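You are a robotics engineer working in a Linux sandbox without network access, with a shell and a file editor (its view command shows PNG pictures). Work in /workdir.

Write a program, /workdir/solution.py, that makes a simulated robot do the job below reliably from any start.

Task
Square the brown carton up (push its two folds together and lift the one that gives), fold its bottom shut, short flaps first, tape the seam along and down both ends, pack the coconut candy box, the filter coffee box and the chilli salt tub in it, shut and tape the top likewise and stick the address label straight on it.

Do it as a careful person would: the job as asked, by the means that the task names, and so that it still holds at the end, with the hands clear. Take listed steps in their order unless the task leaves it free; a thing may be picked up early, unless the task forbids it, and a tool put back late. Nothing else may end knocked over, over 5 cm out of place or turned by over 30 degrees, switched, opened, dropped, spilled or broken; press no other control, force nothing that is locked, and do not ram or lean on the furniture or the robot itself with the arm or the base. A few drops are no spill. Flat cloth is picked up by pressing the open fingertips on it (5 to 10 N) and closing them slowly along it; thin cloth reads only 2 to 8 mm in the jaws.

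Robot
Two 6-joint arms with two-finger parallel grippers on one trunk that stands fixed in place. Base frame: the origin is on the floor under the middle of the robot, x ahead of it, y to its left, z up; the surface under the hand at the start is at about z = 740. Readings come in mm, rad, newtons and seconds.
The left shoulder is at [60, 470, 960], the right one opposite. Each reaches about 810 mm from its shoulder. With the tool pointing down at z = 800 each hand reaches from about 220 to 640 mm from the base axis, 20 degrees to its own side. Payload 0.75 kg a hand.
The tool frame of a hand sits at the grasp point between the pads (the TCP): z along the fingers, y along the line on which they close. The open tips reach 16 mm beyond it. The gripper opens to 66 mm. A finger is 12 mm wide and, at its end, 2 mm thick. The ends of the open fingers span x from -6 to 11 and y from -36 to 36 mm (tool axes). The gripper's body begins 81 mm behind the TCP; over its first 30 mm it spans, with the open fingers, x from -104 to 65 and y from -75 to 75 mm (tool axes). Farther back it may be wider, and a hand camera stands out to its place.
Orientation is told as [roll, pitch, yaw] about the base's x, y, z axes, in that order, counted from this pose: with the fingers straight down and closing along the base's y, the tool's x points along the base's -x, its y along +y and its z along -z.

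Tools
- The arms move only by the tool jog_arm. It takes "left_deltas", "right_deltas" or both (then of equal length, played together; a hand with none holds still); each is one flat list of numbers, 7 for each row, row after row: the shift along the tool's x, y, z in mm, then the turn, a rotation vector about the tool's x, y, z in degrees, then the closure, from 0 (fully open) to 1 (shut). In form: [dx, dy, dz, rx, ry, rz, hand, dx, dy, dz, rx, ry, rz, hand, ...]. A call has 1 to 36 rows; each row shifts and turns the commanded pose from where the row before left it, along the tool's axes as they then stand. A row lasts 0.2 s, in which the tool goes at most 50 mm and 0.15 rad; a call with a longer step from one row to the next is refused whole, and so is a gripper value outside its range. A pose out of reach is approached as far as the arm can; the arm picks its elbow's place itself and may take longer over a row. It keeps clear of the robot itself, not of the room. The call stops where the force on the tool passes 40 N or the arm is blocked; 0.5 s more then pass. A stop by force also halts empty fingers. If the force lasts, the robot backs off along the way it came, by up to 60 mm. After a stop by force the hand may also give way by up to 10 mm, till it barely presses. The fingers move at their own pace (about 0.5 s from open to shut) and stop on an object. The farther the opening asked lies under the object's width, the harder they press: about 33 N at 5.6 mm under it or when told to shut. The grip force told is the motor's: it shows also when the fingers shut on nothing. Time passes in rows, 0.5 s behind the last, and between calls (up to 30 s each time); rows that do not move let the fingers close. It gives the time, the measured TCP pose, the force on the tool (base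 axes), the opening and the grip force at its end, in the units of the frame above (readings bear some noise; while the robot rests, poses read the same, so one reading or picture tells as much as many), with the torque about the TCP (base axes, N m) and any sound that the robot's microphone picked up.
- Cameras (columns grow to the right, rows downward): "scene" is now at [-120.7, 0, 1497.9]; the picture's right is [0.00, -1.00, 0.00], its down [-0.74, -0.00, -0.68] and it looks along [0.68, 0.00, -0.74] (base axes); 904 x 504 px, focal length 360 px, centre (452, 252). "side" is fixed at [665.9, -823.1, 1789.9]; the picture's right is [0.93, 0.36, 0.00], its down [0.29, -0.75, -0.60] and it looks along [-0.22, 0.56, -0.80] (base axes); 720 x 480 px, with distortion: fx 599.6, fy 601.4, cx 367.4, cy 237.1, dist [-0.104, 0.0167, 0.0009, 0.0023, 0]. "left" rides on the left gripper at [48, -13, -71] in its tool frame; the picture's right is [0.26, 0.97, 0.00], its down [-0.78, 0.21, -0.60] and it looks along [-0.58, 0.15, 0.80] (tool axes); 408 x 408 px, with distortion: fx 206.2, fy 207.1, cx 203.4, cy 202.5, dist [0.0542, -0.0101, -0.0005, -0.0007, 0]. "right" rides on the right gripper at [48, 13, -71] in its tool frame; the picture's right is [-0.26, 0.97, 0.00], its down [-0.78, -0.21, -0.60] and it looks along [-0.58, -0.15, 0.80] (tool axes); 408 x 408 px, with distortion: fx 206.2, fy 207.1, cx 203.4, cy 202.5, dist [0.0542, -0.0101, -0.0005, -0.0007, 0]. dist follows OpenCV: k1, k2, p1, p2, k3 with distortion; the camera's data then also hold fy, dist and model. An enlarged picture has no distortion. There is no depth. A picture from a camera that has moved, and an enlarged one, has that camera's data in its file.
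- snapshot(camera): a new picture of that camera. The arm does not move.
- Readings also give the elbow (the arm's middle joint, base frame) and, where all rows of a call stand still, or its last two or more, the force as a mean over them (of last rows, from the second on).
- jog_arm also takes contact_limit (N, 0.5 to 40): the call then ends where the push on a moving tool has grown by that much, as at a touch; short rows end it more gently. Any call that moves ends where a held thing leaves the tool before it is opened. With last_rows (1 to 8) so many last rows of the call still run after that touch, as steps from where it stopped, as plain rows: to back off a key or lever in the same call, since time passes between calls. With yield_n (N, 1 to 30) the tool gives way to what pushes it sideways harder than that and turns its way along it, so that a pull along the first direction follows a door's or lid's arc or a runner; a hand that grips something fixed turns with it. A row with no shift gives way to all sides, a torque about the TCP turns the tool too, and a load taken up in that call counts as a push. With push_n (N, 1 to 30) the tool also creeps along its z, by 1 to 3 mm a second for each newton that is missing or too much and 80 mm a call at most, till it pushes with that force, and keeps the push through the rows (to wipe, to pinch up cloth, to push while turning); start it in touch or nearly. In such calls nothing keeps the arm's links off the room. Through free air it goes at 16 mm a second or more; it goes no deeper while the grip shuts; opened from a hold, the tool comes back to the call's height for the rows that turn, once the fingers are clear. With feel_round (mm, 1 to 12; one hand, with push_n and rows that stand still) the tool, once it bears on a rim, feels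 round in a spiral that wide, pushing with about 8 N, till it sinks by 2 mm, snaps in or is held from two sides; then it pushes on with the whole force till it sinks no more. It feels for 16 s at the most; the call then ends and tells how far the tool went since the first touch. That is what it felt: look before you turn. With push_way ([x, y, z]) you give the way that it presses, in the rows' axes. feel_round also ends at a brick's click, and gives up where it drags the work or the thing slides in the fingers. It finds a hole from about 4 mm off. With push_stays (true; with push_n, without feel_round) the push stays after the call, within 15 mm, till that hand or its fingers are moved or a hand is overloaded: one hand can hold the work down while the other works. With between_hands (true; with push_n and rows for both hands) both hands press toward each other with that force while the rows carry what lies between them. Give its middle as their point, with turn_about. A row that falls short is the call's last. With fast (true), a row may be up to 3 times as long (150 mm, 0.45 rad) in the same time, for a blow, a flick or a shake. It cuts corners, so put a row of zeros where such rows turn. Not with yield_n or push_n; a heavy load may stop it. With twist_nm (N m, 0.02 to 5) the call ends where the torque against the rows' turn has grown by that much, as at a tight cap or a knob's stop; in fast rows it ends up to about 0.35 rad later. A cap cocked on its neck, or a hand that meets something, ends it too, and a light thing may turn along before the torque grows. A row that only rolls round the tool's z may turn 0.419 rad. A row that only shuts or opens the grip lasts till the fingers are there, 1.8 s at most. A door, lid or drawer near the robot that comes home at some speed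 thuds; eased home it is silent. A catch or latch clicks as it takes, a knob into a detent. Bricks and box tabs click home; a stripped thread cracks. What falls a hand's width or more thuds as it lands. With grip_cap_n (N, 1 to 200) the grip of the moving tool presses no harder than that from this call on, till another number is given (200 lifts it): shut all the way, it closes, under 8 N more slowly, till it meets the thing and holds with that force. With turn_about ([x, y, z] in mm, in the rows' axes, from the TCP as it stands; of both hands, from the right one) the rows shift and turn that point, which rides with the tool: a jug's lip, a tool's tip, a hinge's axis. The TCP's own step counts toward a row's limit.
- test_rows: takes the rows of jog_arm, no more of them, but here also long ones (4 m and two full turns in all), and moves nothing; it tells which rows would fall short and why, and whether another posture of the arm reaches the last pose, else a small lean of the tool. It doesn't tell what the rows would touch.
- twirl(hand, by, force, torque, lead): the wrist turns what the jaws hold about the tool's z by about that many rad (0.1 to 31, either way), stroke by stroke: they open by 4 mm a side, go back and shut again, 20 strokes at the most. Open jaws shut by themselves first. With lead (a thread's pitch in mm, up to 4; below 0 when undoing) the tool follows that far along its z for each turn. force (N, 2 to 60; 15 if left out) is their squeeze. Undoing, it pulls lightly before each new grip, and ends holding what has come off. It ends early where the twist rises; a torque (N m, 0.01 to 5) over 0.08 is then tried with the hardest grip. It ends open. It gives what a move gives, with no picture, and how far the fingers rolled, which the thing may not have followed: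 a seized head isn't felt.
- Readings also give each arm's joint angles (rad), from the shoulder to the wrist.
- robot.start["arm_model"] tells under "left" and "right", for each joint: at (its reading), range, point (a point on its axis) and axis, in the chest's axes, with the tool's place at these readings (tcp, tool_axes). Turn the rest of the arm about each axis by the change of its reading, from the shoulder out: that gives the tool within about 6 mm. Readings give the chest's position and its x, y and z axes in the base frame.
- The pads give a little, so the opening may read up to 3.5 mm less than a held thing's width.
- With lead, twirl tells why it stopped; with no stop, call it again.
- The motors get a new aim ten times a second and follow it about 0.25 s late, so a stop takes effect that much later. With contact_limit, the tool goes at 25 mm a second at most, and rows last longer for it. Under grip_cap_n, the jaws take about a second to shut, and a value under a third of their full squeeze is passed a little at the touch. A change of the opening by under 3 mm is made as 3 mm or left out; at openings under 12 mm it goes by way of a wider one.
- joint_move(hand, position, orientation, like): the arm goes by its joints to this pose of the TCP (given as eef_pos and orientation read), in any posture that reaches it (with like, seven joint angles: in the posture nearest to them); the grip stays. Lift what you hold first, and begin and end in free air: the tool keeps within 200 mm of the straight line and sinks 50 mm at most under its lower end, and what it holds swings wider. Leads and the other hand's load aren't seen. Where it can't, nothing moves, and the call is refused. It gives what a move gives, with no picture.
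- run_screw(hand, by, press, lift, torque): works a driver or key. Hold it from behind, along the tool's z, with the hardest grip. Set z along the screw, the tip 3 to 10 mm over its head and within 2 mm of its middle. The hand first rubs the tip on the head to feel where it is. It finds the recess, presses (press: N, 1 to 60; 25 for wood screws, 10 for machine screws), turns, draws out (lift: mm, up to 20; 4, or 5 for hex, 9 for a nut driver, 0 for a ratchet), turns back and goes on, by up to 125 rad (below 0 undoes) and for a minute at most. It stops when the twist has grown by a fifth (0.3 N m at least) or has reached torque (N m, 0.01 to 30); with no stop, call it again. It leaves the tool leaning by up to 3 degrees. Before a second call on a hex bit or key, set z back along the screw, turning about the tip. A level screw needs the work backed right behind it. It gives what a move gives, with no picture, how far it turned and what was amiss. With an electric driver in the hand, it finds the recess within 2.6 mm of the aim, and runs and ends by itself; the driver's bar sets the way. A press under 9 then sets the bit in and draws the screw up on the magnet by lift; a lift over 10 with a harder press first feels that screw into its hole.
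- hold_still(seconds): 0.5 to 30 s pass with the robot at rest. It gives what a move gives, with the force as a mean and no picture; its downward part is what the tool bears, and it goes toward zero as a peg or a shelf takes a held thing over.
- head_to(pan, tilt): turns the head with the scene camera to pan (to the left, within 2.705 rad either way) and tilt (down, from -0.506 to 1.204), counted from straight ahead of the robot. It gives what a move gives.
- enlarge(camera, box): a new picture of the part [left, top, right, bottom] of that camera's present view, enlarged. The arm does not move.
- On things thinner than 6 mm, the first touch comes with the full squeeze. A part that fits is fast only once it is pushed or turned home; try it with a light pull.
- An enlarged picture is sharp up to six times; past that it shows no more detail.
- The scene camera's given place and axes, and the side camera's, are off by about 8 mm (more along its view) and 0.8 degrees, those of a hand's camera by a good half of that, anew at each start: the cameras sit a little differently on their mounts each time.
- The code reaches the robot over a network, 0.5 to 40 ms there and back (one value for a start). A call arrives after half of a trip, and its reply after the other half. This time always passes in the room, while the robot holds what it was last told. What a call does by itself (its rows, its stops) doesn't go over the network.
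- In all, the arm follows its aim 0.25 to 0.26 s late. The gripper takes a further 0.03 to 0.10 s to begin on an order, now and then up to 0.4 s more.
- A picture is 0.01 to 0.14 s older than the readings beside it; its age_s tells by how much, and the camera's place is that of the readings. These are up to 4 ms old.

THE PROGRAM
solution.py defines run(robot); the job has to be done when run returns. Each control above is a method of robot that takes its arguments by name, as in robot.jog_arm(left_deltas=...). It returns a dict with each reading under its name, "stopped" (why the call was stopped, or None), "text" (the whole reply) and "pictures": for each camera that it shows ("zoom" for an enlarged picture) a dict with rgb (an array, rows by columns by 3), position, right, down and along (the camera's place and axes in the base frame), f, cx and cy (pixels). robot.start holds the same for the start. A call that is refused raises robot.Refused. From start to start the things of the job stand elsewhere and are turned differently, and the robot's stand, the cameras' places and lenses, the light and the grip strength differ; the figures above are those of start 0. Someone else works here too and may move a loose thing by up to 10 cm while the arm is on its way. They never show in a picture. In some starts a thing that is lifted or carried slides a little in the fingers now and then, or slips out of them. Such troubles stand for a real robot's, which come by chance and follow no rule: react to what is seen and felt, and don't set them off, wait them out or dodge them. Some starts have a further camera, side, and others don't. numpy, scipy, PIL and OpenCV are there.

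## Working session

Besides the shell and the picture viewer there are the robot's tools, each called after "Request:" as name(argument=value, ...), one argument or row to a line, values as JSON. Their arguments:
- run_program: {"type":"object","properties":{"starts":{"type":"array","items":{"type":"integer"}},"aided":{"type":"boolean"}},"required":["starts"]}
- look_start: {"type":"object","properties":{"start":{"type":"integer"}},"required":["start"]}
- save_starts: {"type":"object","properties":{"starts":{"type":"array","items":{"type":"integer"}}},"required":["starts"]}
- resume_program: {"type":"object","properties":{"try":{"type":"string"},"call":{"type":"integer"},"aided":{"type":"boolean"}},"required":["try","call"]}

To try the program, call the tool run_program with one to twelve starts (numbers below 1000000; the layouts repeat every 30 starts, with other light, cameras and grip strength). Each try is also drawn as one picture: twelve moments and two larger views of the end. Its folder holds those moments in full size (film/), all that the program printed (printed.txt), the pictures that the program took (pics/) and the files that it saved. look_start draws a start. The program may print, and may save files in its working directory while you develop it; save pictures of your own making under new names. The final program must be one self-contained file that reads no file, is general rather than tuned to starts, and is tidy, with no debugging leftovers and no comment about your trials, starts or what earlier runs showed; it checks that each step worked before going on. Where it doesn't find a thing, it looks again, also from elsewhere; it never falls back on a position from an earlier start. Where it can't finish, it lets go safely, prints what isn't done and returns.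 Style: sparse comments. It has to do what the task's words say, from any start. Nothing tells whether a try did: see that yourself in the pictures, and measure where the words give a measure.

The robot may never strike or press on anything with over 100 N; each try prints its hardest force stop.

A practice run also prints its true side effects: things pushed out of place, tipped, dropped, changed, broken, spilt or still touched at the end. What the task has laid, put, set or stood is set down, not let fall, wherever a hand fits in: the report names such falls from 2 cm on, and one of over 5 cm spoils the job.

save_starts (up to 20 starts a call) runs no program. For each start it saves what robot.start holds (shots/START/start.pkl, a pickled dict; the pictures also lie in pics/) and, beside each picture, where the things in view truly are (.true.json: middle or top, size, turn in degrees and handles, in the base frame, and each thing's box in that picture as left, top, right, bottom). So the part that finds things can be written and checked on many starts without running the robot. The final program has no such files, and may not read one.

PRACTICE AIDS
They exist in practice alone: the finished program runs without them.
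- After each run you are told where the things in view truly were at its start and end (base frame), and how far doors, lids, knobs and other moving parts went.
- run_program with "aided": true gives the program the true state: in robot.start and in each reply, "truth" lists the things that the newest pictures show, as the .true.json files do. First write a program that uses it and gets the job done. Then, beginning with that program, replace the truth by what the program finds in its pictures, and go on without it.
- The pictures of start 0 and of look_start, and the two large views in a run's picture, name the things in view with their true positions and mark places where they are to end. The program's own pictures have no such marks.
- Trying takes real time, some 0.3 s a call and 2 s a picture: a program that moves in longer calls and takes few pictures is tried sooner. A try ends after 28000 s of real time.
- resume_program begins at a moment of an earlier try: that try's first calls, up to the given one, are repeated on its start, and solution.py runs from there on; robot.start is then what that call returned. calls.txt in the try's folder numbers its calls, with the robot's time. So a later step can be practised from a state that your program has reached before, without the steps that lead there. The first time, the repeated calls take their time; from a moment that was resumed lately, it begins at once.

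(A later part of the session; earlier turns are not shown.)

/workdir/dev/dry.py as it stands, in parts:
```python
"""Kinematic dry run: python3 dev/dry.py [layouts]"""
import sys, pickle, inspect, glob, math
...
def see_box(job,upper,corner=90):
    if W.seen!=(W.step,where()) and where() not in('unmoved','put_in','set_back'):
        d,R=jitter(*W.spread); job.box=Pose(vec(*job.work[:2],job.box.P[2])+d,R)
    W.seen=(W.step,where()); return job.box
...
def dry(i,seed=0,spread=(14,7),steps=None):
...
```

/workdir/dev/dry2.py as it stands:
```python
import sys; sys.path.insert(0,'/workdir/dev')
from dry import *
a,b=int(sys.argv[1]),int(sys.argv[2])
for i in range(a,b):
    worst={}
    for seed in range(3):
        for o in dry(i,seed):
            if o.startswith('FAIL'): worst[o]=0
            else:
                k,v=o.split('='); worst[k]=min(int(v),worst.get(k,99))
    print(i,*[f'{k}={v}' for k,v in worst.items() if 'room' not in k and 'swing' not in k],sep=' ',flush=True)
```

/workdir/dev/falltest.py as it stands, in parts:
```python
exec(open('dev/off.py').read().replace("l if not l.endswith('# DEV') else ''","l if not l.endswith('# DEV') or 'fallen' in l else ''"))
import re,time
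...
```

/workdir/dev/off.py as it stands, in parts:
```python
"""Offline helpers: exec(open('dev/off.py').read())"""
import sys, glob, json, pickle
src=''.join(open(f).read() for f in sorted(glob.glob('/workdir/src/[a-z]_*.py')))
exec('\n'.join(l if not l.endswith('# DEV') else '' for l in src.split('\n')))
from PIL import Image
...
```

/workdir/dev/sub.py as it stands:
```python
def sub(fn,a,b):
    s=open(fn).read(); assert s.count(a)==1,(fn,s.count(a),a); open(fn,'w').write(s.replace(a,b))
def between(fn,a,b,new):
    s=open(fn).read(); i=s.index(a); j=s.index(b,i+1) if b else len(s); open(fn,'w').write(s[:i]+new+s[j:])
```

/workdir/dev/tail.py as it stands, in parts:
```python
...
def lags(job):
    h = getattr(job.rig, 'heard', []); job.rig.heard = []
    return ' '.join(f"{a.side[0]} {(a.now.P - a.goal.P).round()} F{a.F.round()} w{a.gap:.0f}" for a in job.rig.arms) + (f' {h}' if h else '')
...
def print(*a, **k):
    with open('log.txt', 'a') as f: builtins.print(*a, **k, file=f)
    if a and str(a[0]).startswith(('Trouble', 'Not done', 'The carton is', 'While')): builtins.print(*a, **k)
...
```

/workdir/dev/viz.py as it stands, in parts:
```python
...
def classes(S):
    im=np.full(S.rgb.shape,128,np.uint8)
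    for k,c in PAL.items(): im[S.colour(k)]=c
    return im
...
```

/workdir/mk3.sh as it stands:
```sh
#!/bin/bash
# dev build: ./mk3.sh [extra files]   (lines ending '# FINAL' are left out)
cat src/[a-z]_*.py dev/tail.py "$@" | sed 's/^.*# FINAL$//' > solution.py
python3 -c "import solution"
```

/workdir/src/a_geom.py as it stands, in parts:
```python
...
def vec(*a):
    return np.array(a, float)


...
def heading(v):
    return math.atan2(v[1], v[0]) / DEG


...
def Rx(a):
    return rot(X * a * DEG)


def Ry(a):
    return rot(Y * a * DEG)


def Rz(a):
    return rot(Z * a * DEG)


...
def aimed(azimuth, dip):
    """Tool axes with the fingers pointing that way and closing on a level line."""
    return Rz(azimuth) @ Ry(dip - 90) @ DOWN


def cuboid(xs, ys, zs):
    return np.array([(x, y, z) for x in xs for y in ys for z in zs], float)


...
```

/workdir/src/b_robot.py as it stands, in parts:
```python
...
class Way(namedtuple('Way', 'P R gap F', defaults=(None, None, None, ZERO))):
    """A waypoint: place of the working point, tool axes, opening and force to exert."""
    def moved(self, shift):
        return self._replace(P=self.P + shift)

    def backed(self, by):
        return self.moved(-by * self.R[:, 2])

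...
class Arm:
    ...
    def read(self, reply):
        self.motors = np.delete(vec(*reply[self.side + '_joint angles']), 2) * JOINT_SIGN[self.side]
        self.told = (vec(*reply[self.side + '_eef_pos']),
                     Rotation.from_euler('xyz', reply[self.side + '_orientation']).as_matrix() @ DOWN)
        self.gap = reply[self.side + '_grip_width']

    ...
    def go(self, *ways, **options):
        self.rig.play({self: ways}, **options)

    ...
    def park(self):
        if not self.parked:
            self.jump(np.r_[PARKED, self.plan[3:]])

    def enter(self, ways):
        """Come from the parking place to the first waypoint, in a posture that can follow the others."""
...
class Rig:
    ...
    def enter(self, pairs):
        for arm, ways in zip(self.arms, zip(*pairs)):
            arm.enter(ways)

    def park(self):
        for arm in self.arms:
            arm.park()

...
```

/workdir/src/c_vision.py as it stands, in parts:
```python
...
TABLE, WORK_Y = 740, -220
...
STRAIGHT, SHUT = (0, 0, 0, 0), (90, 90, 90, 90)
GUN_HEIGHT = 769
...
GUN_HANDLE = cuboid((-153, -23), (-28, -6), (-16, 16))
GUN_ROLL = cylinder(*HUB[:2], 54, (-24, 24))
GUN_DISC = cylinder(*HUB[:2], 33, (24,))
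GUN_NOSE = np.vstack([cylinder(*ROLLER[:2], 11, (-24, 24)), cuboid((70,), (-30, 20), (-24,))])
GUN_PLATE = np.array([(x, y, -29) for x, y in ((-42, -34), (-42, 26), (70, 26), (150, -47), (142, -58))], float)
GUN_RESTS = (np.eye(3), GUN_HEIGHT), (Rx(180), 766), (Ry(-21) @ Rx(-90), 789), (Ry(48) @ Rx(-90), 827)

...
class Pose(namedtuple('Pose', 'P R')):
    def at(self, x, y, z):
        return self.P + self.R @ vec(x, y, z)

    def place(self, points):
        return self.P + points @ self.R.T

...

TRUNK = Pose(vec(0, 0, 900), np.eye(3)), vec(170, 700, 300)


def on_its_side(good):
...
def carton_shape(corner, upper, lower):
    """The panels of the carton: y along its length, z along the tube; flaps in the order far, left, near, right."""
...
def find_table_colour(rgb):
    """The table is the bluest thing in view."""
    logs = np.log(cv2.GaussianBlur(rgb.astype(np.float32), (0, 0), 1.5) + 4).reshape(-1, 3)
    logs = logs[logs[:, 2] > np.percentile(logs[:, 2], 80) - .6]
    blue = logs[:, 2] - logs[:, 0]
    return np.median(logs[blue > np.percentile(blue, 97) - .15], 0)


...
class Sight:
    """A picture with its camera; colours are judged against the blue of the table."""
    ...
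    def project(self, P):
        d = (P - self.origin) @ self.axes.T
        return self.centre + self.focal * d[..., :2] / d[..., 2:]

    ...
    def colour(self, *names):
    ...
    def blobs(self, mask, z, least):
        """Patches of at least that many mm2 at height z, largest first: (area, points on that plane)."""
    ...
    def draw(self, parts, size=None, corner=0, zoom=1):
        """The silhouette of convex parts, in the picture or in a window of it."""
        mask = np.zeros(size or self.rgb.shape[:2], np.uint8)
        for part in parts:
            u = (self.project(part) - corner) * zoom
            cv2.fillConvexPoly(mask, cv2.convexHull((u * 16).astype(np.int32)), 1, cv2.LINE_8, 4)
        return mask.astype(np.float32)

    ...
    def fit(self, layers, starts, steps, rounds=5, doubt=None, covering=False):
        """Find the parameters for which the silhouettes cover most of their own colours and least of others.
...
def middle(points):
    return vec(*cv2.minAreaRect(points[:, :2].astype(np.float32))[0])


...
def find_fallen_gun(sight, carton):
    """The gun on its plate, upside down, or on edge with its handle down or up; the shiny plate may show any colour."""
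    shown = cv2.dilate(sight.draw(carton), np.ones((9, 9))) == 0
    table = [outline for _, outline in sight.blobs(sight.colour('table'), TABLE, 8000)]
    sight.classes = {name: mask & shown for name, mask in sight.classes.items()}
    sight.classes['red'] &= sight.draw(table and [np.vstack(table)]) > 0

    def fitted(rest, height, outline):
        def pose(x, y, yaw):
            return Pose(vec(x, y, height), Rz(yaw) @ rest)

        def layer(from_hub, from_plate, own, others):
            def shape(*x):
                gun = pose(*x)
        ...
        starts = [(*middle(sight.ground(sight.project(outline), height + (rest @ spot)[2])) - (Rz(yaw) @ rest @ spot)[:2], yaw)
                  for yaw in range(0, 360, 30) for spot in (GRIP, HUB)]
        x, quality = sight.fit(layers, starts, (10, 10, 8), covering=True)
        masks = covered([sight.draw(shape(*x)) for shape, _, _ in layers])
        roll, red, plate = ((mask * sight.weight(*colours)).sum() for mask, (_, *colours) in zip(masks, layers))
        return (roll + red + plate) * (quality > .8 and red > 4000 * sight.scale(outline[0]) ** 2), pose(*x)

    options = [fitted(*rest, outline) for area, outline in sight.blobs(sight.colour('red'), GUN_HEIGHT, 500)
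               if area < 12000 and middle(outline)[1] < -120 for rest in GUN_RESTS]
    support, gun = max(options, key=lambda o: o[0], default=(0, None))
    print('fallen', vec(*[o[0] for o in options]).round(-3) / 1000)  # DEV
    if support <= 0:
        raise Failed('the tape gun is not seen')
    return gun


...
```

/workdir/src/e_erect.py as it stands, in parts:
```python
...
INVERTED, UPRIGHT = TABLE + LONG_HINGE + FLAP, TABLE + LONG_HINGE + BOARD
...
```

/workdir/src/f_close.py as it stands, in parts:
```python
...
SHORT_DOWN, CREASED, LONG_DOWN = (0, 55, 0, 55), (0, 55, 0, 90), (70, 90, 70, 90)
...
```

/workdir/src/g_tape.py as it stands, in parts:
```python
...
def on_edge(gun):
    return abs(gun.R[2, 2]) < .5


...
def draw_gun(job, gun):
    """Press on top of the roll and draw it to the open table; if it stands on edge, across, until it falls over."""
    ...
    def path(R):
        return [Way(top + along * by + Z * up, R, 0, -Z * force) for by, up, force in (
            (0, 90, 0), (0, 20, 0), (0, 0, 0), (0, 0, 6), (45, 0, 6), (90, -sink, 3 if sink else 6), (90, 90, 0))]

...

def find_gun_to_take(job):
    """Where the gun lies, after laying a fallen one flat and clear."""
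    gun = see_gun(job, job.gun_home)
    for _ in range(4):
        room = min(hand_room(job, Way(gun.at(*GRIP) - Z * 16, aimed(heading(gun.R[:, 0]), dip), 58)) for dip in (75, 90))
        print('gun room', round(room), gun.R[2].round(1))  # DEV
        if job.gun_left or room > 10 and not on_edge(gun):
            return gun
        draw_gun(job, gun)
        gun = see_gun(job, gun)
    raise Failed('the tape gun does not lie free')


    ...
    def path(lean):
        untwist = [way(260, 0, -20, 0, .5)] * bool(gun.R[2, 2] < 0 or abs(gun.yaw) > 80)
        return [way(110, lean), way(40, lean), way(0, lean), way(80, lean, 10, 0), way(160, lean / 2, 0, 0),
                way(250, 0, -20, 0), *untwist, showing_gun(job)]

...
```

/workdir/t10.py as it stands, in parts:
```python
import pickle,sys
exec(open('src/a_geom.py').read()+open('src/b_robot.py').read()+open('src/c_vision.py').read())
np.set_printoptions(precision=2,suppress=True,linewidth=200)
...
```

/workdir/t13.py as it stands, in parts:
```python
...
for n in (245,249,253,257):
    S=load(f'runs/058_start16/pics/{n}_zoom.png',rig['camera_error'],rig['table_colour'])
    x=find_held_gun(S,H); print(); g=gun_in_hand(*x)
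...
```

View /workdir/v/m.png

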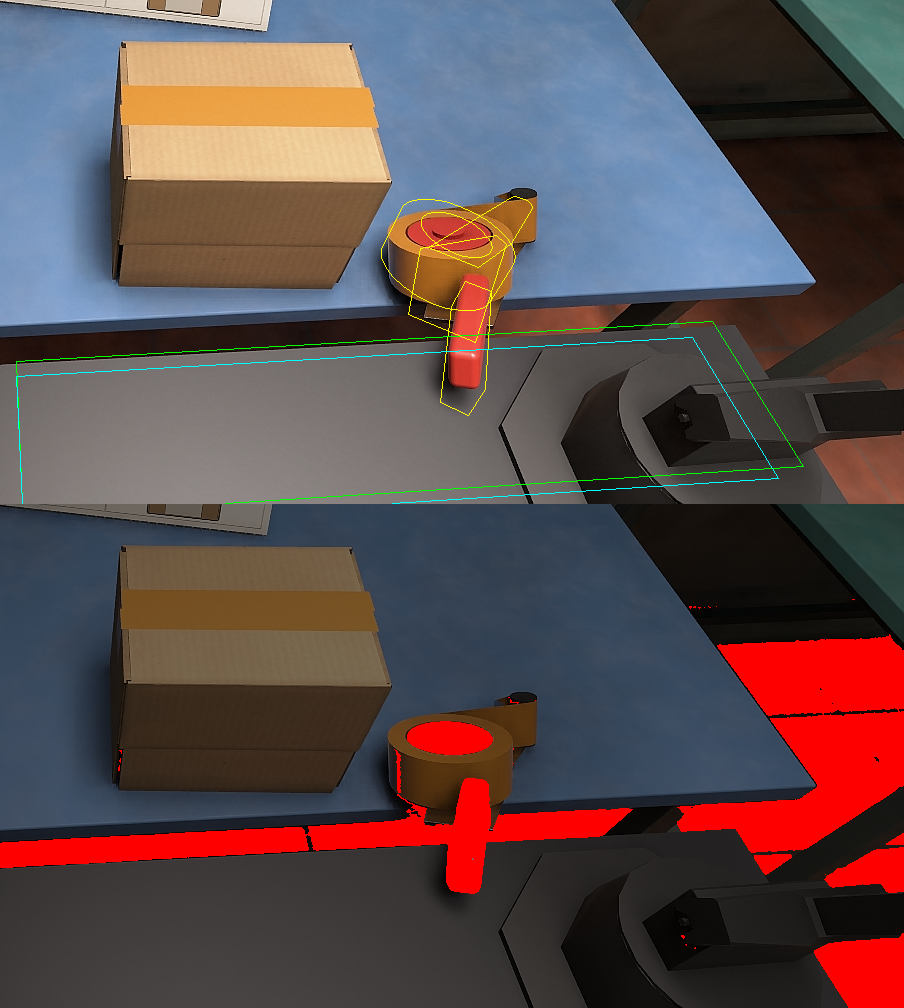

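```bash
cd /workdir && cat > dev/t_lean.py <<'E'
exec(open('dev/off.py').read().replace("l if not l.endswith('# DEV') else ''","l if not l.endswith('# DEV') or 'fallen' in l else ''"))
def load(n):
    p=json.load(open(f'runs/098_start179/pics/{n}.json')); p['rgb']=np.array(Image.open(f'runs/098_start179/pics/{n}.png').convert('RGB')); return p
tc=find_table_colour(load('004_scene')['rgb'])
s=Sight(load('280_zoom'),np.zeros(6),tc)
table = [outline for _, outline in s.blobs(s.colour('table'), TABLE, 8000)]
s.classes['red'] &= s.draw([np.vstack(table), cuboid((0,175),(-600,600),(830,))]) > 0
def pose(x,y,yaw,p,z,r): return Pose(vec(x,y,z),Rz(yaw)@Ry(p)@Rx(r))
L=[(lambda *x:[pose(*x).place(GUN_ROLL),pose(*x).place(GUN_NOSE)],['card'],['table','red']),(lambda *x:[pose(*x).place(GUN_HANDLE),pose(*x).place(GUN_DISC)],['red']*2,['table','card'])]
for z in (806,815,825):
  x,q=s.fit(L,[(256,-401,y,p,z,r) for y in (-30,-15) for p in (15,25,35) for r in (-15,0,15)],(5,5,4,3,0.001,4),covering=True); print(x,q, pose(*x).place(np.vstack([GUN_PLATE,GUN_NOSE]))[:,2].min(), pose(*x).place(GUN_HANDLE)[0])
im=s.rgb.copy()
for part in (GUN_ROLL,GUN_NOSE,GUN_HANDLE,GUN_DISC,GUN_PLATE):
    cv2.polylines(im,[cv2.convexHull(s.project(pose(*x).place(part)).astype(np.int32))],True,(255,255,0),1)
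Image.fromarray(im).save('v/m.png')
E
python3 dev/t_lean.py
```

```text
[ 258.19 -418.19  -34.5    19.75  806.    -23.5 ] 0.9347047209739685 747.558001735278 [ 120.38 -362.37  854.4 ]
[ 252.88 -411.94  -34.5    20.5   815.    -23.75] 0.9370895624160767 755.3351917223597 [ 115.63 -356.53  865.43]
[ 247.25 -406.    -35.     21.    825.    -24.  ] 0.9283915758132935 764.3585353166518 [ 110.89 -349.69  876.82]
```

View /workdir/v/m.png

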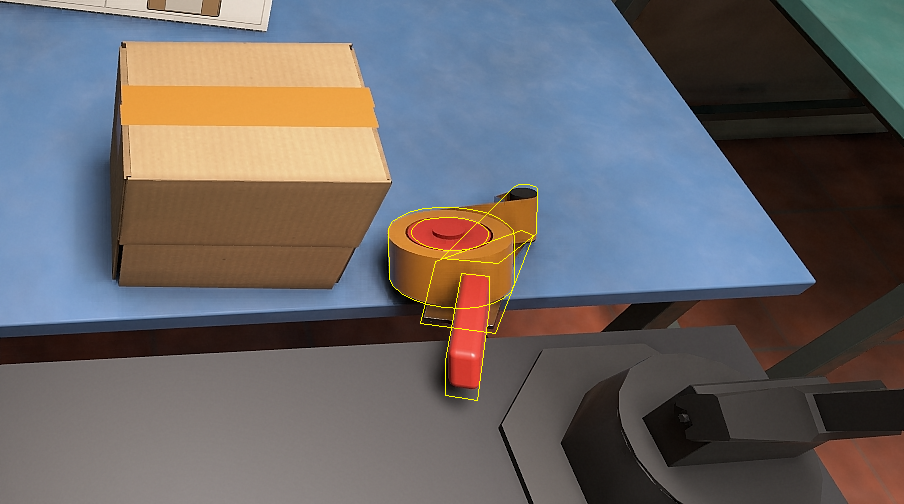

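```bash
cd /workdir && python3 - <<'E'
import sys; sys.path.insert(0,'dev')
from sub import *
sub('src/c_vision.py',"GUN_RESTS = (np.eye(3), GUN_HEIGHT), (Rx(180), 766), (Ry(-21) @ Rx(-90), 789), (Ry(48) @ Rx(-90), 827)",
"GUN_RESTS = ((np.eye(3), GUN_HEIGHT), (Rx(180), 766), (Ry(-21) @ Rx(-90), 789), (Ry(48) @ Rx(-90), 827),\n             (Ry(20) @ Rx(-23), 803))")
sub('src/c_vision.py',"TRUNK = Pose(vec(0, 0, 900), np.eye(3)), vec(170, 700, 300)\n","TRUNK = Pose(vec(0, 0, 900), np.eye(3)), vec(170, 700, 300)\nTRUNK_TOP = cuboid((60, 175), (-600, 0), (837,))\n")
sub('src/c_vision.py','''"""The gun on its plate, upside down, or on edge with its handle down or up; the shiny plate may show any colour."""''',
'''"""The gun on its plate, upside down, on edge with its handle down or up, or leaning; the plate may show any colour."""''')
sub('src/c_vision.py',"sight.draw(table and [np.vstack(table)]) > 0","sight.draw([TRUNK_TOP] + (table and [np.vstack(table)])) > 0")
sub('src/g_tape.py','''def find_gun_to_take(job):''','''def lay_gun_flat(job, gun):
    """Take a leaning gun by the neck of its handle and lay it on the open table."""
    right, flat = job.right, Pose(vec(job.work[0] + 20, -490, GUN_HEIGHT), Rz(-20))

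    def at_neck(pose, gap):
        return Way(pose.at(-52, -17, -10), aimed(heading(pose.R[:, 0]), 108), gap)

    ways = [at_neck(gun, 58).backed(110), at_neck(gun, 58), at_neck(gun, 0), at_neck(flat, 0).moved(Z * 50),
            at_neck(flat, 0), at_neck(flat, 58), at_neck(flat, 58).backed(100)]
    right.enter(ways)
    for way in ways[1:]:
        right.go(way, step=12, hold=3)
        print('lay', lags(job))  # DEV
    right.park()


def find_gun_to_take(job):''')
sub('src/g_tape.py','''        if job.gun_left or room > 10 and not on_edge(gun):
            return gun
        draw_gun(job, gun)
''','''        leans = .5 < gun.R[2, 2] < .95
        if job.gun_left or room > 10 and not on_edge(gun) and not leans:
            return gun
        (lay_gun_flat if leans else draw_gun)(job, gun)
''')
sub('dev/dry.py',"'set_back'","'slide'")
E
cat > dev/t_lean.py <<'E'
exec(open('dev/off.py').read().replace("l if not l.endswith('# DEV') else ''","l if not l.endswith('# DEV') or 'fallen' in l else ''"))
def load(n):
    p=json.load(open(f'runs/098_start179/pics/{n}.json')); p['rgb']=np.array(Image.open(f'runs/098_start179/pics/{n}.png').convert('RGB')); return p
tc=find_table_colour(load('004_scene')['rgb'])
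for n in (273,280,286):
    s=Sight(load(f'{n}_zoom'),np.zeros(6),tc)
    sh=lambda x,y,yaw: [p for up in (LONG_DOWN,SHUT) for p in Pose(vec(x,y,INVERTED),Rz(yaw)).place(carton_shape(90,up,STRAIGHT))]
    x=s.fit([(sh,['card'],['table'])],[vec(365,-220,0)],(4,4,2),doubt=vec(14,14,4))[0]
    try: g=find_fallen_gun(s,sh(*x)); print(n,g.P,g.R[2],heading(g.R[:,0]))
    except Failed as e: print(n,e)
E
python3 dev/t_lean.py; (timeout 560 python3 dev/falltest.py 094 > /tmp/f1.txt &) ; timeout 560 python3 dev/falltest.py 095 096 093 > /tmp/f2.txt; sleep 5; grep -c . /tmp/f1.txt /tmp/f2.txt; cat /tmp/f1.txt /tmp/f2.txt | cut -c1-150
```

```text
fallen [ 0.  0.  0. 16. 27.  0.  0.  0. 17. 28.]
273 [ 260.38 -419.93  803.  ] [-0.34 -0.37  0.86] -34.5
fallen [ 0. 13.  0.  0. 26.  0. 13.  0.  0. 27.  0. 13.  0.  0. 26.]
280 [ 260.1 -420.3  803. ] [-0.34 -0.37  0.86] -34.5
fallen [ 0. 13.  0.  0. 27.  0. 13.  0.  0. 27.  0. 13.  0.  0. 27.]
286 [ 260.47 -419.2   803.  ] [-0.34 -0.37  0.86] -33.999999999999986
/tmp/f1.txt:22
/tmp/f2.txt:26
fallen [ 0.  0. 44. 31. 28.  0.  0. 44. 31. 28.  8.  7.  0.  0.  0.  0.  0. 45. 31. 28.]
      094_start10/fallen236.pkl 789.0 [ 0.4 -0.9 -0. ] [-8.  4.  1.] [-7.  4. -1.] 1 9s
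fallen [22. 23. 23. 19. 26.  0.  6.  6.  6.  7. 23. 23. 24. 19. 26. 23. 21. 24. 18. 25.]
  BAD 094_start10/fallen288.pkl 799.0 [-0.3 -0.2 -0.9] [-20.   2.   7.] [-185. -113.    2.] 153 9s
fallen [ 0. 20.  0.  0.  0.  0. 20.  0.  6.  0.]
      094_start13/fallen395.pkl 767.0 [ 0.1  0.  -1. ] [ 0. -3.  4.] [-0. -3. -3.] 4 4s
fallen [ 0.  0. 30. 20. 18.]
      094_start13/fallen469.pkl 789.0 [ 0.4 -0.9  0. ] [-3. -0. -1.] [-2.  0.  0.] 1 2s
fallen [ 0. 18.  0.  0.  0.  0. 18.  0.  0.  0.]
      094_start17/fallen241.pkl 767.0 [ 0.1  0.  -1. ] [ 6. -2.  5.] [ 5. -4. -3.] 4 4s
fallen [44.  0.  0.  0.  0. 44.  0.  0.  0.  0.]
      094_start2/fallen272.pkl 769.0 [ 0. -0.  1.] [-9.  7. -0.] [-9.  7.  0.] 0 4s
fallen [10. 10.  0.  0.  0.  0.  0.  0.  0.  0.]
  BAD 094_start2/fallen322.pkl 767.0 [ 0.1 -0.  -1. ] [-13.  13.   7.] [-6. 72. -0.] 179 5s
fallen [ 0. 19.  9.  0.  9.  0. 19.  0.  0.  0.]
      094_start20/fallen241.pkl 767.0 [ 0.1 -0.  -1. ] [1. 5. 7.] [-2. -4. -4.] 7 4s
fallen [ 0.  0. 41.  0.  0.  0.  0. 41.  0.  0.]
      094_start27/fallen228.pkl 789.0 [ 0.4 -0.9 -0. ] [-5.  1. -1.] [-6.  1.  0.] 0 4s
fallen [25. 30. 25.  0. 24.  0. 30. 25.  0. 24.]
      094_start27/fallen290.pkl 767.0 [ 0.1 -0.  -1. ] [-4.  2.  4.] [-3. -3. -3.] 6 5s
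fallen [23. 29. 24.  0. 22.  0. 29. 24.  0. 23.]
      094_start27/fallen309.pkl 767.0 [ 0.1 -0.  -1. ] [-6.  6.  4.] [-5. -2. -3.] 6 5s
fallen [ 0. 25. 40.  0.  0.]
      093_start25/fallen62.pkl 789.0 [ 0.4 -0.9  0. ] [-5.  2. -1.] [-5.  1.  0.] 0 3s
fallen [40.  0.  0.  0.  0. 40.  0.  0.  0.  0.]
      093_start25/fallen70.pkl 769.0 [ 0. -0.  1.] [-4.  2. -0.] [-4.  2.  0.] 0 4s
fallen [39.  0.  0.  0.  0. 39.  0.  0.  0.  0.]
      093_start25/fallen117.pkl 769.0 [-0.  0.  1.] [-3.  1.  0.] [-3.  1. -0.] 0 4s
fallen [ 0.  0.  0. 19.  0.  0.  0.  0. 19.  0.]
      093_start25/fallen152.pkl 827.0 [-0.7 -0.7  0. ] [-7.  1. -0.] [-6.  3.  0.] 2 5s
fallen [47.  0.  0.  0.  0. 47.  0.  0.  0.  0.]
      093_start25/fallen160.pkl 769.0 [ 0. -0.  1.] [-6.  5. -0.] [-6.  4.  0.] 1 5s
fallen [ 0.  0. 46. 29. 29.  0.  0. 46. 29. 29.]
      093_start26/fallen73.pkl 788.0 [ 0.4 -0.9 -0. ] [-0.  2.  3.] [ 1. -2.  0.] 2 5s
fallen [46.  0.  0. 25.  0. 45.  0.  0. 24.  0.]
      093_start26/fallen92.pkl 769.0 [ 0. -0.  1.] [-2.  2.  0.] [-1.  1.  0.] 0 4s
fallen [ 0. 21.  0. 31.  0.  0. 22.  0. 31.  0.]
      093_start26/fallen127.pkl 827.0 [-0.7 -0.7  0. ] [-2. -2.  0.] [-3.  2. -0.] 4 4s
fallen [ 0. 31. 49. 28.  0.  0. 31. 49.  0.  0.]
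      093_start26/fallen135.pkl 789.0 [ 0.4 -0.9  0. ] [ 2. -2. -0.] [ 2. -2.  0.] 0 5s
fallen [48.  0.  0.  0.  0. 48. 30.  0.  0.  0.]
      093_start26/fallen149.pkl 769.0 [-0.  0.  1.] [-1.  2.  0.] [-1.  2. -0.] 0 4s
fallen [ 0. 21.  0. 30.  0.  0. 21.  0. 30.  0.]
      093_start26/fallen184.pkl 827.0 [-0.7 -0.7  0. ] [-2. -2. -0.] [-2.  2.  0.] 4 5s
fallen [ 0.  0. 46.  0.  0.  0.  0. 46.  0.  0.]
      093_start26/fallen192.pkl 789.0 [ 0.4 -0.9 -0. ] [ 1. -1. -1.] [ 1. -1.  0.] 0 5s
fallen [46. 28.  0.  0.  0. 46.  0.  0.  0.  0.]
      093_start26/fallen206.pkl 769.0 [-0.  0.  1.] [-1.  3.  0.] [-1.  1. -0.] 1 5s
```

```bash
cd /workdir && python3 - <<'E'
import sys; sys.path.insert(0,'dev')
from sub import *
sub('src/c_vision.py',"GUN_RESTS = ((np.eye(3), GUN_HEIGHT), (Rx(180), 766), (Ry(-21) @ Rx(-90), 789), (Ry(48) @ Rx(-90), 827),\n             (Ry(20) @ Rx(-23), 803))",
"GUN_RESTS = [(np.eye(3), GUN_HEIGHT), (Rx(180), 766), (Ry(-21) @ Rx(-90), 789), (Ry(48) @ Rx(-90), 827)]\nGUN_ON_TRUNK = [(Ry(20) @ Rx(-23), 803)]")
sub('src/c_vision.py',"if area < 12000 and middle(outline)[1] < -120 for rest in GUN_RESTS]","if area < 12000 and middle(outline)[1] < -120\n               for rest in GUN_RESTS + GUN_ON_TRUNK * bool(middle(outline)[0] < 280)]")
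sub('src/c_vision.py','''"""The gun on its plate, upside down, on edge with its handle down or up, or leaning; the plate may show any colour."""''',
'''"""The gun on its plate, upside down, on edge or leaning on the trunk; the shiny plate may show any colour."""''')
E
python3 dev/t_lean.py; (timeout 560 python3 dev/dry2.py 0 15 > /tmp/f1.txt 2>&1 &) ; timeout 560 python3 dev/dry2.py 15 30 > /tmp/f2.txt 2>&1; sleep 15; cat /tmp/f1.txt /tmp/f2.txt | cut -c1-330
```

```text
fallen [ 0.  0.  0. 16.  0.  0.  0. 17. 28.]
273 [ 260.38 -419.93  803.  ] [-0.34 -0.37  0.86] -34.5
fallen [ 0. 13.  0.  0.  0. 13.  0.  0. 27.  0. 13.  0.  0. 26.]
280 [ 260.1 -420.3  803. ] [-0.34 -0.37  0.86] -34.5
fallen [ 0. 13.  0.  0.  0. 13.  0.  0. 27.  0. 13.  0.  0. 27.]
286 [ 260.47 -419.2   803.  ] [-0.34 -0.37  0.86] -33.999999999999986
0 5turn_over.turn_over.r-things=0 1square_up.square.l-things=1
1 1square_up.crack.r-things=-6 5turn_over.turn_over.r-things=2
2 1square_up.crack.l-things=3 1square_up.square.l-things=3 3shut.crease/jump.r-jumpbox=6
3 1square_up.square.l-things=0 7shut.crease/jump.r-jumpbox=7
4 6pack.pick.l-things=0
5 1square_up.square.l-things=3
6
7 3shut.crease/jump.r-jumpbox=6
8
9
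10
11 FAIL 3shut ['shut', 'fold_short_flaps'] the left arm has no way through [[439.0, -40.0, 983.0], [435.0, -89.0,=0 4tape.run_tape/jump.l-jumpbox=-6
12 5turn_over.turn_over.r-things=0 1square_up.crack.r-things=2
13 1square_up.crack.r-things=-1 5turn_over.turn_over.r-things=0
14 5turn_over.turn_over.r-things=0
15 1square_up.square.l-things=3
16 3shut.crease/jump.r-jumpbox=5 6pack.pick.l-things=2
17
18 3shut.crease/jump.r-jumpbox=5
19 1square_up.square.l-things=1 5turn_over.turn_over.r-things=0 1square_up.crack.r-things=-4
20
21
22
23 3shut.crease/jump.r-jumpbox=5
24 1square_up.withdraw.r-things=-3 1square_up.crack.r-things=-12 1square_up.square.r-things=1 3shut.crease/jump.r-jumpbox=5
25 1square_up.square.l-things=-2 6pack.pick.l-things=3
26 1square_up.square.l-things=2 1square_up.crack.l-things=1
27 1square_up.square.l-things=3 2stand.stand.l-things=1 7shut.crease/jump.r-jumpbox=7 3shut.crease/jump.r-jumpbox=4
28 3shut.crease/jump.r-jumpbox=7 7shut.crease/jump.r-jumpbox=8
29
```

```bash
cd /workdir && grep -n "GUN_ON_TRUNK\|TRUNK_TOP\|lay_gun_flat" src/*.py && ./mk3.sh && ls runs | tail -3 && cat dev/l.sh
```

```text
src/c_vision.py:18:GUN_ON_TRUNK = [(Ry(20) @ Rx(-23), 803)]
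src/c_vision.py:48:TRUNK_TOP = cuboid((60, 175), (-600, 0), (837,))
src/c_vision.py:353:    sight.classes['red'] &= sight.draw([TRUNK_TOP] + (table and [np.vstack(table)])) > 0
src/c_vision.py:377:               for rest in GUN_RESTS + GUN_ON_TRUNK * bool(middle(outline)[0] < 280)]
src/g_tape.py:79:def lay_gun_flat(job, gun):
src/g_tape.py:104:        (lay_gun_flat if leans else draw_gun)(job, gun)
098_start179
098_start180
098_start181
#!/bin/bash
# l.sh RUN|last [pattern] [width]: compact logs
r=$1; [ "$r" = last ] && r=$(ls /workdir/runs | tail -1 | cut -c1-3)
for d in /workdir/runs/${r}_start*; do echo "== ${d##*/}"; sed 's/ F\[[^]]*\]//g; s/aim //; s/q[01]\.[0-9]* e[01]\.[0-9]* //g; s/good [a-z]* \[[0-9. ]*\] //g; s/np.float32//g' $d/log.txt | grep -E "${2:-.}" | cut -c1-${3:-200}; done
```

Request:
run_program(
  starts=[174,177,179],
  aided=true,
)

```text
start 174: the program ran to its end; ended at 869 s after 715 calls; force stops 0; side effects: none; picture: runs/099_start174/film.png
truly, at the start (base frame, mm): brown carton middle [436.0, -91.0, 742.0], turned -89.0 degrees; coconut candy box middle [429.0, 98.0, 757.0], turned 16.0 degrees; brown carton inside top [391.0, -92.0, 823.0], turned -89.0 degrees; filter coffee box middle [434.0, 245.0, 760.0], turned -141.0 degrees; chilli salt tub middle [316.0, 316.0, 763.0], turned 62.0 degrees; address label middle [587.0, 222.0, 815.0], turned -111.0 degrees; brown carton left bottom flap middle [348.0, -63.0, 748.0], turned to 0.0 degrees (shut 90.0, open 0.0); brown carton front bottom flap middle [344.0, -93.0, 742.0], turned to 0.0 degrees (shut 90.0, open 0.0); brown carton left wall middle [435.0, -61.0, 748.0], turned to 2.0 degrees (shut 90.0, open 0.0); brown carton back bottom flap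 middle [347.0, -253.0, 751.0], turned to 0.0 degrees (shut 90.0, open 0.0); brown carton back wall middle [439.0, -251.0, 751.0], turned to 178.0 degrees (shut 90.0, open 0.0); brown carton left top flap middle [523.0, -59.0, 748.0], turned to 0.0 degrees (shut 90.0, open 0.0); brown carton front top flap middle [527.0, -90.0, 742.0], turned to 0.0 degrees (shut 90.0, open 0.0); brown carton back top flap middle [530.0, -249.0, 751.0], turned to 0.0 degrees (shut 90.0, open 0.0); label feeder middle [611.0, 213.0, 777.0], turned -111.0 degrees; red tape gun middle [500.0, -430.0, 769.0], turned 4.0 degrees
truly, at the end (base frame, mm): brown carton middle [432.0, -218.0, 792.0], turned -91.0 degrees; coconut candy box middle [368.0, -160.0, 764.0], turned 2.0 degrees; brown carton inside top [351.0, -217.0, 748.0], turned -91.0 degrees; filter coffee box middle [385.0, -226.0, 765.0], turned 179.0 degrees; chilli salt tub middle [297.0, -222.0, 768.0], turned -117.0 degrees; address label middle [313.0, -215.0, 845.0], turned 180.0 degrees; brown carton right top flap middle [350.0, -287.0, 839.0], turned to 90.0 degrees (shut 90.0, open 0.0); brown carton front top flap middle [392.0, -217.0, 843.0], turned to 90.0 degrees (shut 90.0, open 0.0); brown carton back top flap middle [309.0, -214.0, 843.0], turned to 90.3 degrees (shut 90.0, open 0.0); brown carton right wall middle [349.0, -327.0, 792.0], turned to 90.8 degrees (shut 90.0, open 0.0); brown carton left top flap middle [351.0, -144.0, 839.0], turned to 90.0 degrees (shut 90.0, open 0.0)
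truly, parts that move: brown carton left bottom flap turns from 90 (shut) to 0 (open) degrees: 0 at the start, 0 to 107.3 on the way, 89.7 at the end; brown carton front bottom flap turns from 90 (shut) to 0 (open) degrees: 0 at the start, 0 to 90.3 on the way, 90 at the end; brown carton left wall turns from 90 (shut) to 0 (open) degrees: 2 at the start, 2 to 135 on the way, 90.8 at the end; brown carton back bottom flap turns from 90 (shut) to 0 (open) degrees: 0 at the start, 0 to 91 on the way, 90 at the end; brown carton back wall turns from 90 (shut) to 0 (open) degrees: 178 at the start, 45 to 178 on the way, 89.2 at the end; brown carton left top flap turns from 90 (shut) to 0 (open) degrees: 0 at the start, 0 to 105.6 on the way, 90 at the end; brown carton front top flap turns from 90 (shut) to 0 (open) degrees: 0 at the start, -0.8 to 90.3 on the way, 90 at the end; brown carton back top flap turns from 90 (shut) to 0 (open) degrees: 0 at the start, -0.7 to 90.3 on the way, 90.3 at the end
The carton is packed, taped and labelled.

start 177: the program ran to its end; ended at 918 s after 751 calls; force stops 0; side effects: none; picture: runs/099_start177/film.png
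truly, at the start (base frame, mm): brown carton middle [351.0, -158.0, 742.0], turned -84.0 degrees; coconut candy box middle [317.0, 57.0, 757.0], turned -12.0 degrees; brown carton inside top [307.0, -163.0, 823.0], turned -84.0 degrees; filter coffee box middle [333.0, 348.0, 760.0], turned -7.0 degrees; chilli salt tub middle [297.0, 253.0, 763.0], turned -5.0 degrees; address label middle [457.0, 79.0, 815.0], turned -91.0 degrees; label feeder middle [483.0, 79.0, 777.0], turned -91.0 degrees; brown carton left wall middle [348.0, -128.0, 748.0], turned to 2.0 degrees (shut 90.0, open 0.0); brown carton left bottom flap middle [261.0, -138.0, 748.0], turned to 0.0 degrees (shut 90.0, open 0.0); brown carton front bottom flap middle [260.0, -168.0, 742.0], turned to 0.0 degrees (shut 90.0, open 0.0); brown carton left top flap middle [435.0, -119.0, 748.0], turned to 0.0 degrees (shut 90.0, open 0.0); brown carton front top flap middle [442.0, -148.0, 742.0], turned to 0.0 degrees (shut 90.0, open 0.0); brown carton back wall middle [368.0, -317.0, 751.0], turned to 178.0 degrees (shut 90.0, open 0.0); brown carton back bottom flap middle [278.0, -327.0, 751.0], turned to 0.0 degrees (shut 90.0, open 0.0); brown carton back top flap middle [459.0, -307.0, 751.0], turned to 0.0 degrees (shut 90.0, open 0.0); brown carton right top flap middle [459.0, -337.0, 745.0], turned to -0.0 degrees (shut 90.0, open 0.0)
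truly, at the end (base frame, mm): brown carton middle [448.0, -211.0, 792.0], turned -89.0 degrees; coconut candy box middle [379.0, -153.0, 764.0], turned -1.0 degrees; brown carton inside top [367.0, -212.0, 748.0], turned -89.0 degrees; filter coffee box middle [399.0, -219.0, 765.0], turned -1.0 degrees; chilli salt tub middle [316.0, -212.0, 767.0], turned -156.0 degrees; address label middle [328.0, -207.0, 845.0], turned -179.0 degrees; brown carton right top flap middle [369.0, -281.0, 838.0], turned to 91.2 degrees (shut 90.0, open 0.0); brown carton front top flap middle [408.0, -212.0, 843.0], turned to 89.9 degrees (shut 90.0, open 0.0); brown carton back top flap middle [325.0, -207.0, 843.0], turned to 90.3 degrees (shut 90.0, open 0.0); brown carton right wall middle [368.0, -321.0, 792.0], turned to 92.0 degrees (shut 90.0, open 0.0); brown carton left top flap middle [364.0, -138.0, 839.0], turned to 90.0 degrees (shut 90.0, open 0.0)
truly, parts that move: brown carton left wall turns from 90 (shut) to 0 (open) degrees: 2 at the start, 2 to 135 on the way, 92 at the end; brown carton left bottom flap turns from 90 (shut) to 0 (open) degrees: 0 at the start, 0 to 106.7 on the way, 89.7 at the end; brown carton front bottom flap turns from 90 (shut) to 0 (open) degrees: 0 at the start, 0 to 90.3 on the way, 90 at the end; brown carton left top flap turns from 90 (shut) to 0 (open) degrees: 0 at the start, 0 to 106.1 on the way, 90 at the end; brown carton front top flap turns from 90 (shut) to 0 (open) degrees: 0 at the start, -2.1 to 90.3 on the way, 89.9 at the end; brown carton back wall turns from 90 (shut) to 0 (open) degrees: 178 at the start, 45 to 178 on the way, 88 at the end; brown carton back bottom flap turns from 90 (shut) to 0 (open) degrees: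 0 at the start, 0 to 90.7 on the way, 90 at the end; brown carton back top flap turns from 90 (shut) to 0 (open) degrees: 0 at the start, 0 to 90.4 on the way, 90.3 at the end
Trouble packing the goods: the filter coffee box has been moved.
The carton is packed, taped and labelled.

start 179: the program ran to its end; ended at 1022 s after 847 calls; force stops 0; side effects: none; picture: runs/099_start179/film.png
truly, at the start (base frame, mm): brown carton middle [387.0, -74.0, 742.0], turned -76.0 degrees; coconut candy box middle [374.0, 114.0, 757.0], turned 177.0 degrees; brown carton inside top [344.0, -85.0, 823.0], turned -76.0 degrees; filter coffee box middle [495.0, 302.0, 760.0], turned -157.0 degrees; chilli salt tub middle [333.0, 242.0, 763.0], turned -171.0 degrees; address label middle [539.0, 176.0, 815.0], turned -87.0 degrees; brown carton left bottom flap middle [295.0, -66.0, 748.0], turned to 0.0 degrees (shut 90.0, open 0.0); brown carton front bottom flap middle [298.0, -96.0, 742.0], turned to 0.0 degrees (shut 90.0, open 0.0); brown carton left wall middle [380.0, -45.0, 748.0], turned to 2.0 degrees (shut 90.0, open 0.0); brown carton back bottom flap middle [337.0, -251.0, 751.0], turned to 0.0 degrees (shut 90.0, open 0.0); brown carton back wall middle [426.0, -229.0, 751.0], turned to 178.0 degrees (shut 90.0, open 0.0); brown carton left top flap middle [465.0, -24.0, 748.0], turned to 0.0 degrees (shut 90.0, open 0.0); brown carton right bottom flap middle [348.0, -280.0, 745.0], turned to -0.0 degrees (shut 90.0, open 0.0); brown carton front top flap middle [476.0, -52.0, 742.0], turned to 0.0 degrees (shut 90.0, open 0.0); brown carton right wall middle [433.0, -259.0, 745.0], turned to 2.0 degrees (shut 90.0, open 0.0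); brown carton back top flap middle [514.0, -207.0, 751.0], turned to 0.0 degrees (shut 90.0, open 0.0)
truly, at the end (base frame, mm): brown carton middle [453.0, -214.0, 792.0], turned -90.0 degrees; coconut candy box middle [388.0, -158.0, 764.0], turned -180.0 degrees; brown carton inside top [371.0, -214.0, 748.0], turned -90.0 degrees; filter coffee box middle [405.0, -220.0, 765.0], turned 180.0 degrees; chilli salt tub middle [319.0, -215.0, 766.0], turned 42.0 degrees; address label middle [331.0, -212.0, 845.0], turned 180.0 degrees; brown carton right top flap middle [370.0, -285.0, 839.0], turned to 90.6 degrees (shut 90.0, open 0.0); brown carton front top flap middle [412.0, -214.0, 843.0], turned to 90.2 degrees (shut 90.0, open 0.0); brown carton back top flap middle [330.0, -213.0, 843.0], turned to 90.3 degrees (shut 90.0, open 0.0); brown carton right wall middle [370.0, -326.0, 792.0], turned to 89.9 degrees (shut 90.0, open 0.0); brown carton left top flap middle [371.0, -142.0, 839.0], turned to 90.0 degrees (shut 90.0, open 0.0)
truly, parts that move: brown carton left bottom flap turns from 90 (shut) to 0 (open) degrees: 0 at the start, 0 to 105.5 on the way, 89.7 at the end; brown carton front bottom flap turns from 90 (shut) to 0 (open) degrees: 0 at the start, 0 to 90.4 on the way, 90 at the end; brown carton left wall turns from 90 (shut) to 0 (open) degrees: 2 at the start, 2 to 135 on the way, 89.9 at the end; brown carton back bottom flap turns from 90 (shut) to 0 (open) degrees: 0 at the start, 0 to 90.6 on the way, 90 at the end; brown carton back wall turns from 90 (shut) to 0 (open) degrees: 178 at the start, 45 to 178 on the way, 90.1 at the end; brown carton left top flap turns from 90 (shut) to 0 (open) degrees: 0 at the start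, 0 to 105.6 on the way, 90 at the end; brown carton right bottom flap turns from 90 (shut) to 0 (open) degrees: -0 at the start, -0 to 156.4 on the way, 89.7 at the end; brown carton front top flap turns from 90 (shut) to 0 (open) degrees: 0 at the start, -1.5 to 90.4 on the way, 90.2 at the end
Trouble packing the goods: the filter coffee box has slipped out of the fingers.
Trouble taping the top: the tape does not cover the seam and both ends.
The carton is packed, taped and labelled.
```

```bash
cd /workdir && dev/l.sh 099 'slid|turn rooms|better|Trouble|FAILED|STOP|SHORT|lay |gun room|fallen|MARK' 220
```

```text
== 099_start174
MARK survey 51 t 55
MARK square_up 134 t 163
MARK stand 158 t 195
STOP 185 stopped in row 2 (right hand): the held thing left the tool; the commanded pose is now the measured one
MARK shut 211 t 270
gun room 134 [0 0 1]
MARK tape 319 t 395
turn rooms [23 21]
MARK turn_over 345 t 427
MARK pack 503 t 598
MARK shut 553 t 666
gun room 136 [0 0 1]
MARK tape 659 t 793
MARK stick_label 715 t 869
== 099_start177
MARK survey 51 t 56
MARK square_up 133 t 163
MARK stand 157 t 196
STOP 184 stopped in row 3 (right hand): the held thing left the tool; the commanded pose is now the measured one
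MARK shut 210 t 270
gun room 103 [0 0 1]
MARK tape 317 t 396
turn rooms [4 21]
better [365 -235 740] 8.0 [18 10]
slide 0 miss [-4 2 0] lead [0 0 0] l [5 4 -9] w58 r [-2 -1 -2] w58 | true [371 -235 876] 6.0 tilt 90 wall 92.0 
MARK turn_over 364 t 454
Trouble packing the goods: the filter coffee box has been moved.
  FAILED call 431 t 526 l [2 -1 -5] w64 r [0 -1 -1] w66 | true [368 -221 792] 2.0 tilt 90 wall 92.0 bot [90, 90, 90, 90] top [1, 0, 0, 0] ['pack_next:1994', 'put_in:1922', 'pick:1890']
MARK pack 537 t 642
MARK shut 587 t 714
gun room 109 [0 0 1]
MARK tape 695 t 841
MARK stick_label 751 t 918
== 099_start179
MARK survey 51 t 56
MARK square_up 134 t 162
MARK stand 158 t 193
MARK shut 210 t 266
gun room 120 [0 0 1]
MARK tape 319 t 395
turn rooms [24 21]
MARK turn_over 345 t 428
STOP 419 stopped in row 5 (left hand): the held thing left the tool; the commanded pose is now the measured one
Trouble packing the goods: the filter coffee box has slipped out of the fingers.
  FAILED call 423 t 508 l [0 -1 1] w64 r [2 1 -10] w62 | true [370 -220 792] 0.0 tilt 90 wall 90.0 bot [90, 90, 90, 90] top [1, 0, -1, 0] ['pack_next:1996', 'hand_over:1945', 'go:279']
MARK pack 529 t 624
MARK shut 579 t 696
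gun room 115 [0 0 1]
Trouble taping the top: the tape does not cover the seam and both ends.
  FAILED call 683 t 820 l [-1 -2 -1] w66 r [0 0 0] w66 | true [370 -214 792] 0.0 tilt 90 wall 89.9 bot [90, 90, 90, 90] top [90, 90, 90, 91] []
gun room 111 [0 0 1]
MARK tape 791 t 946
MARK stick_label 847 t 1022
```

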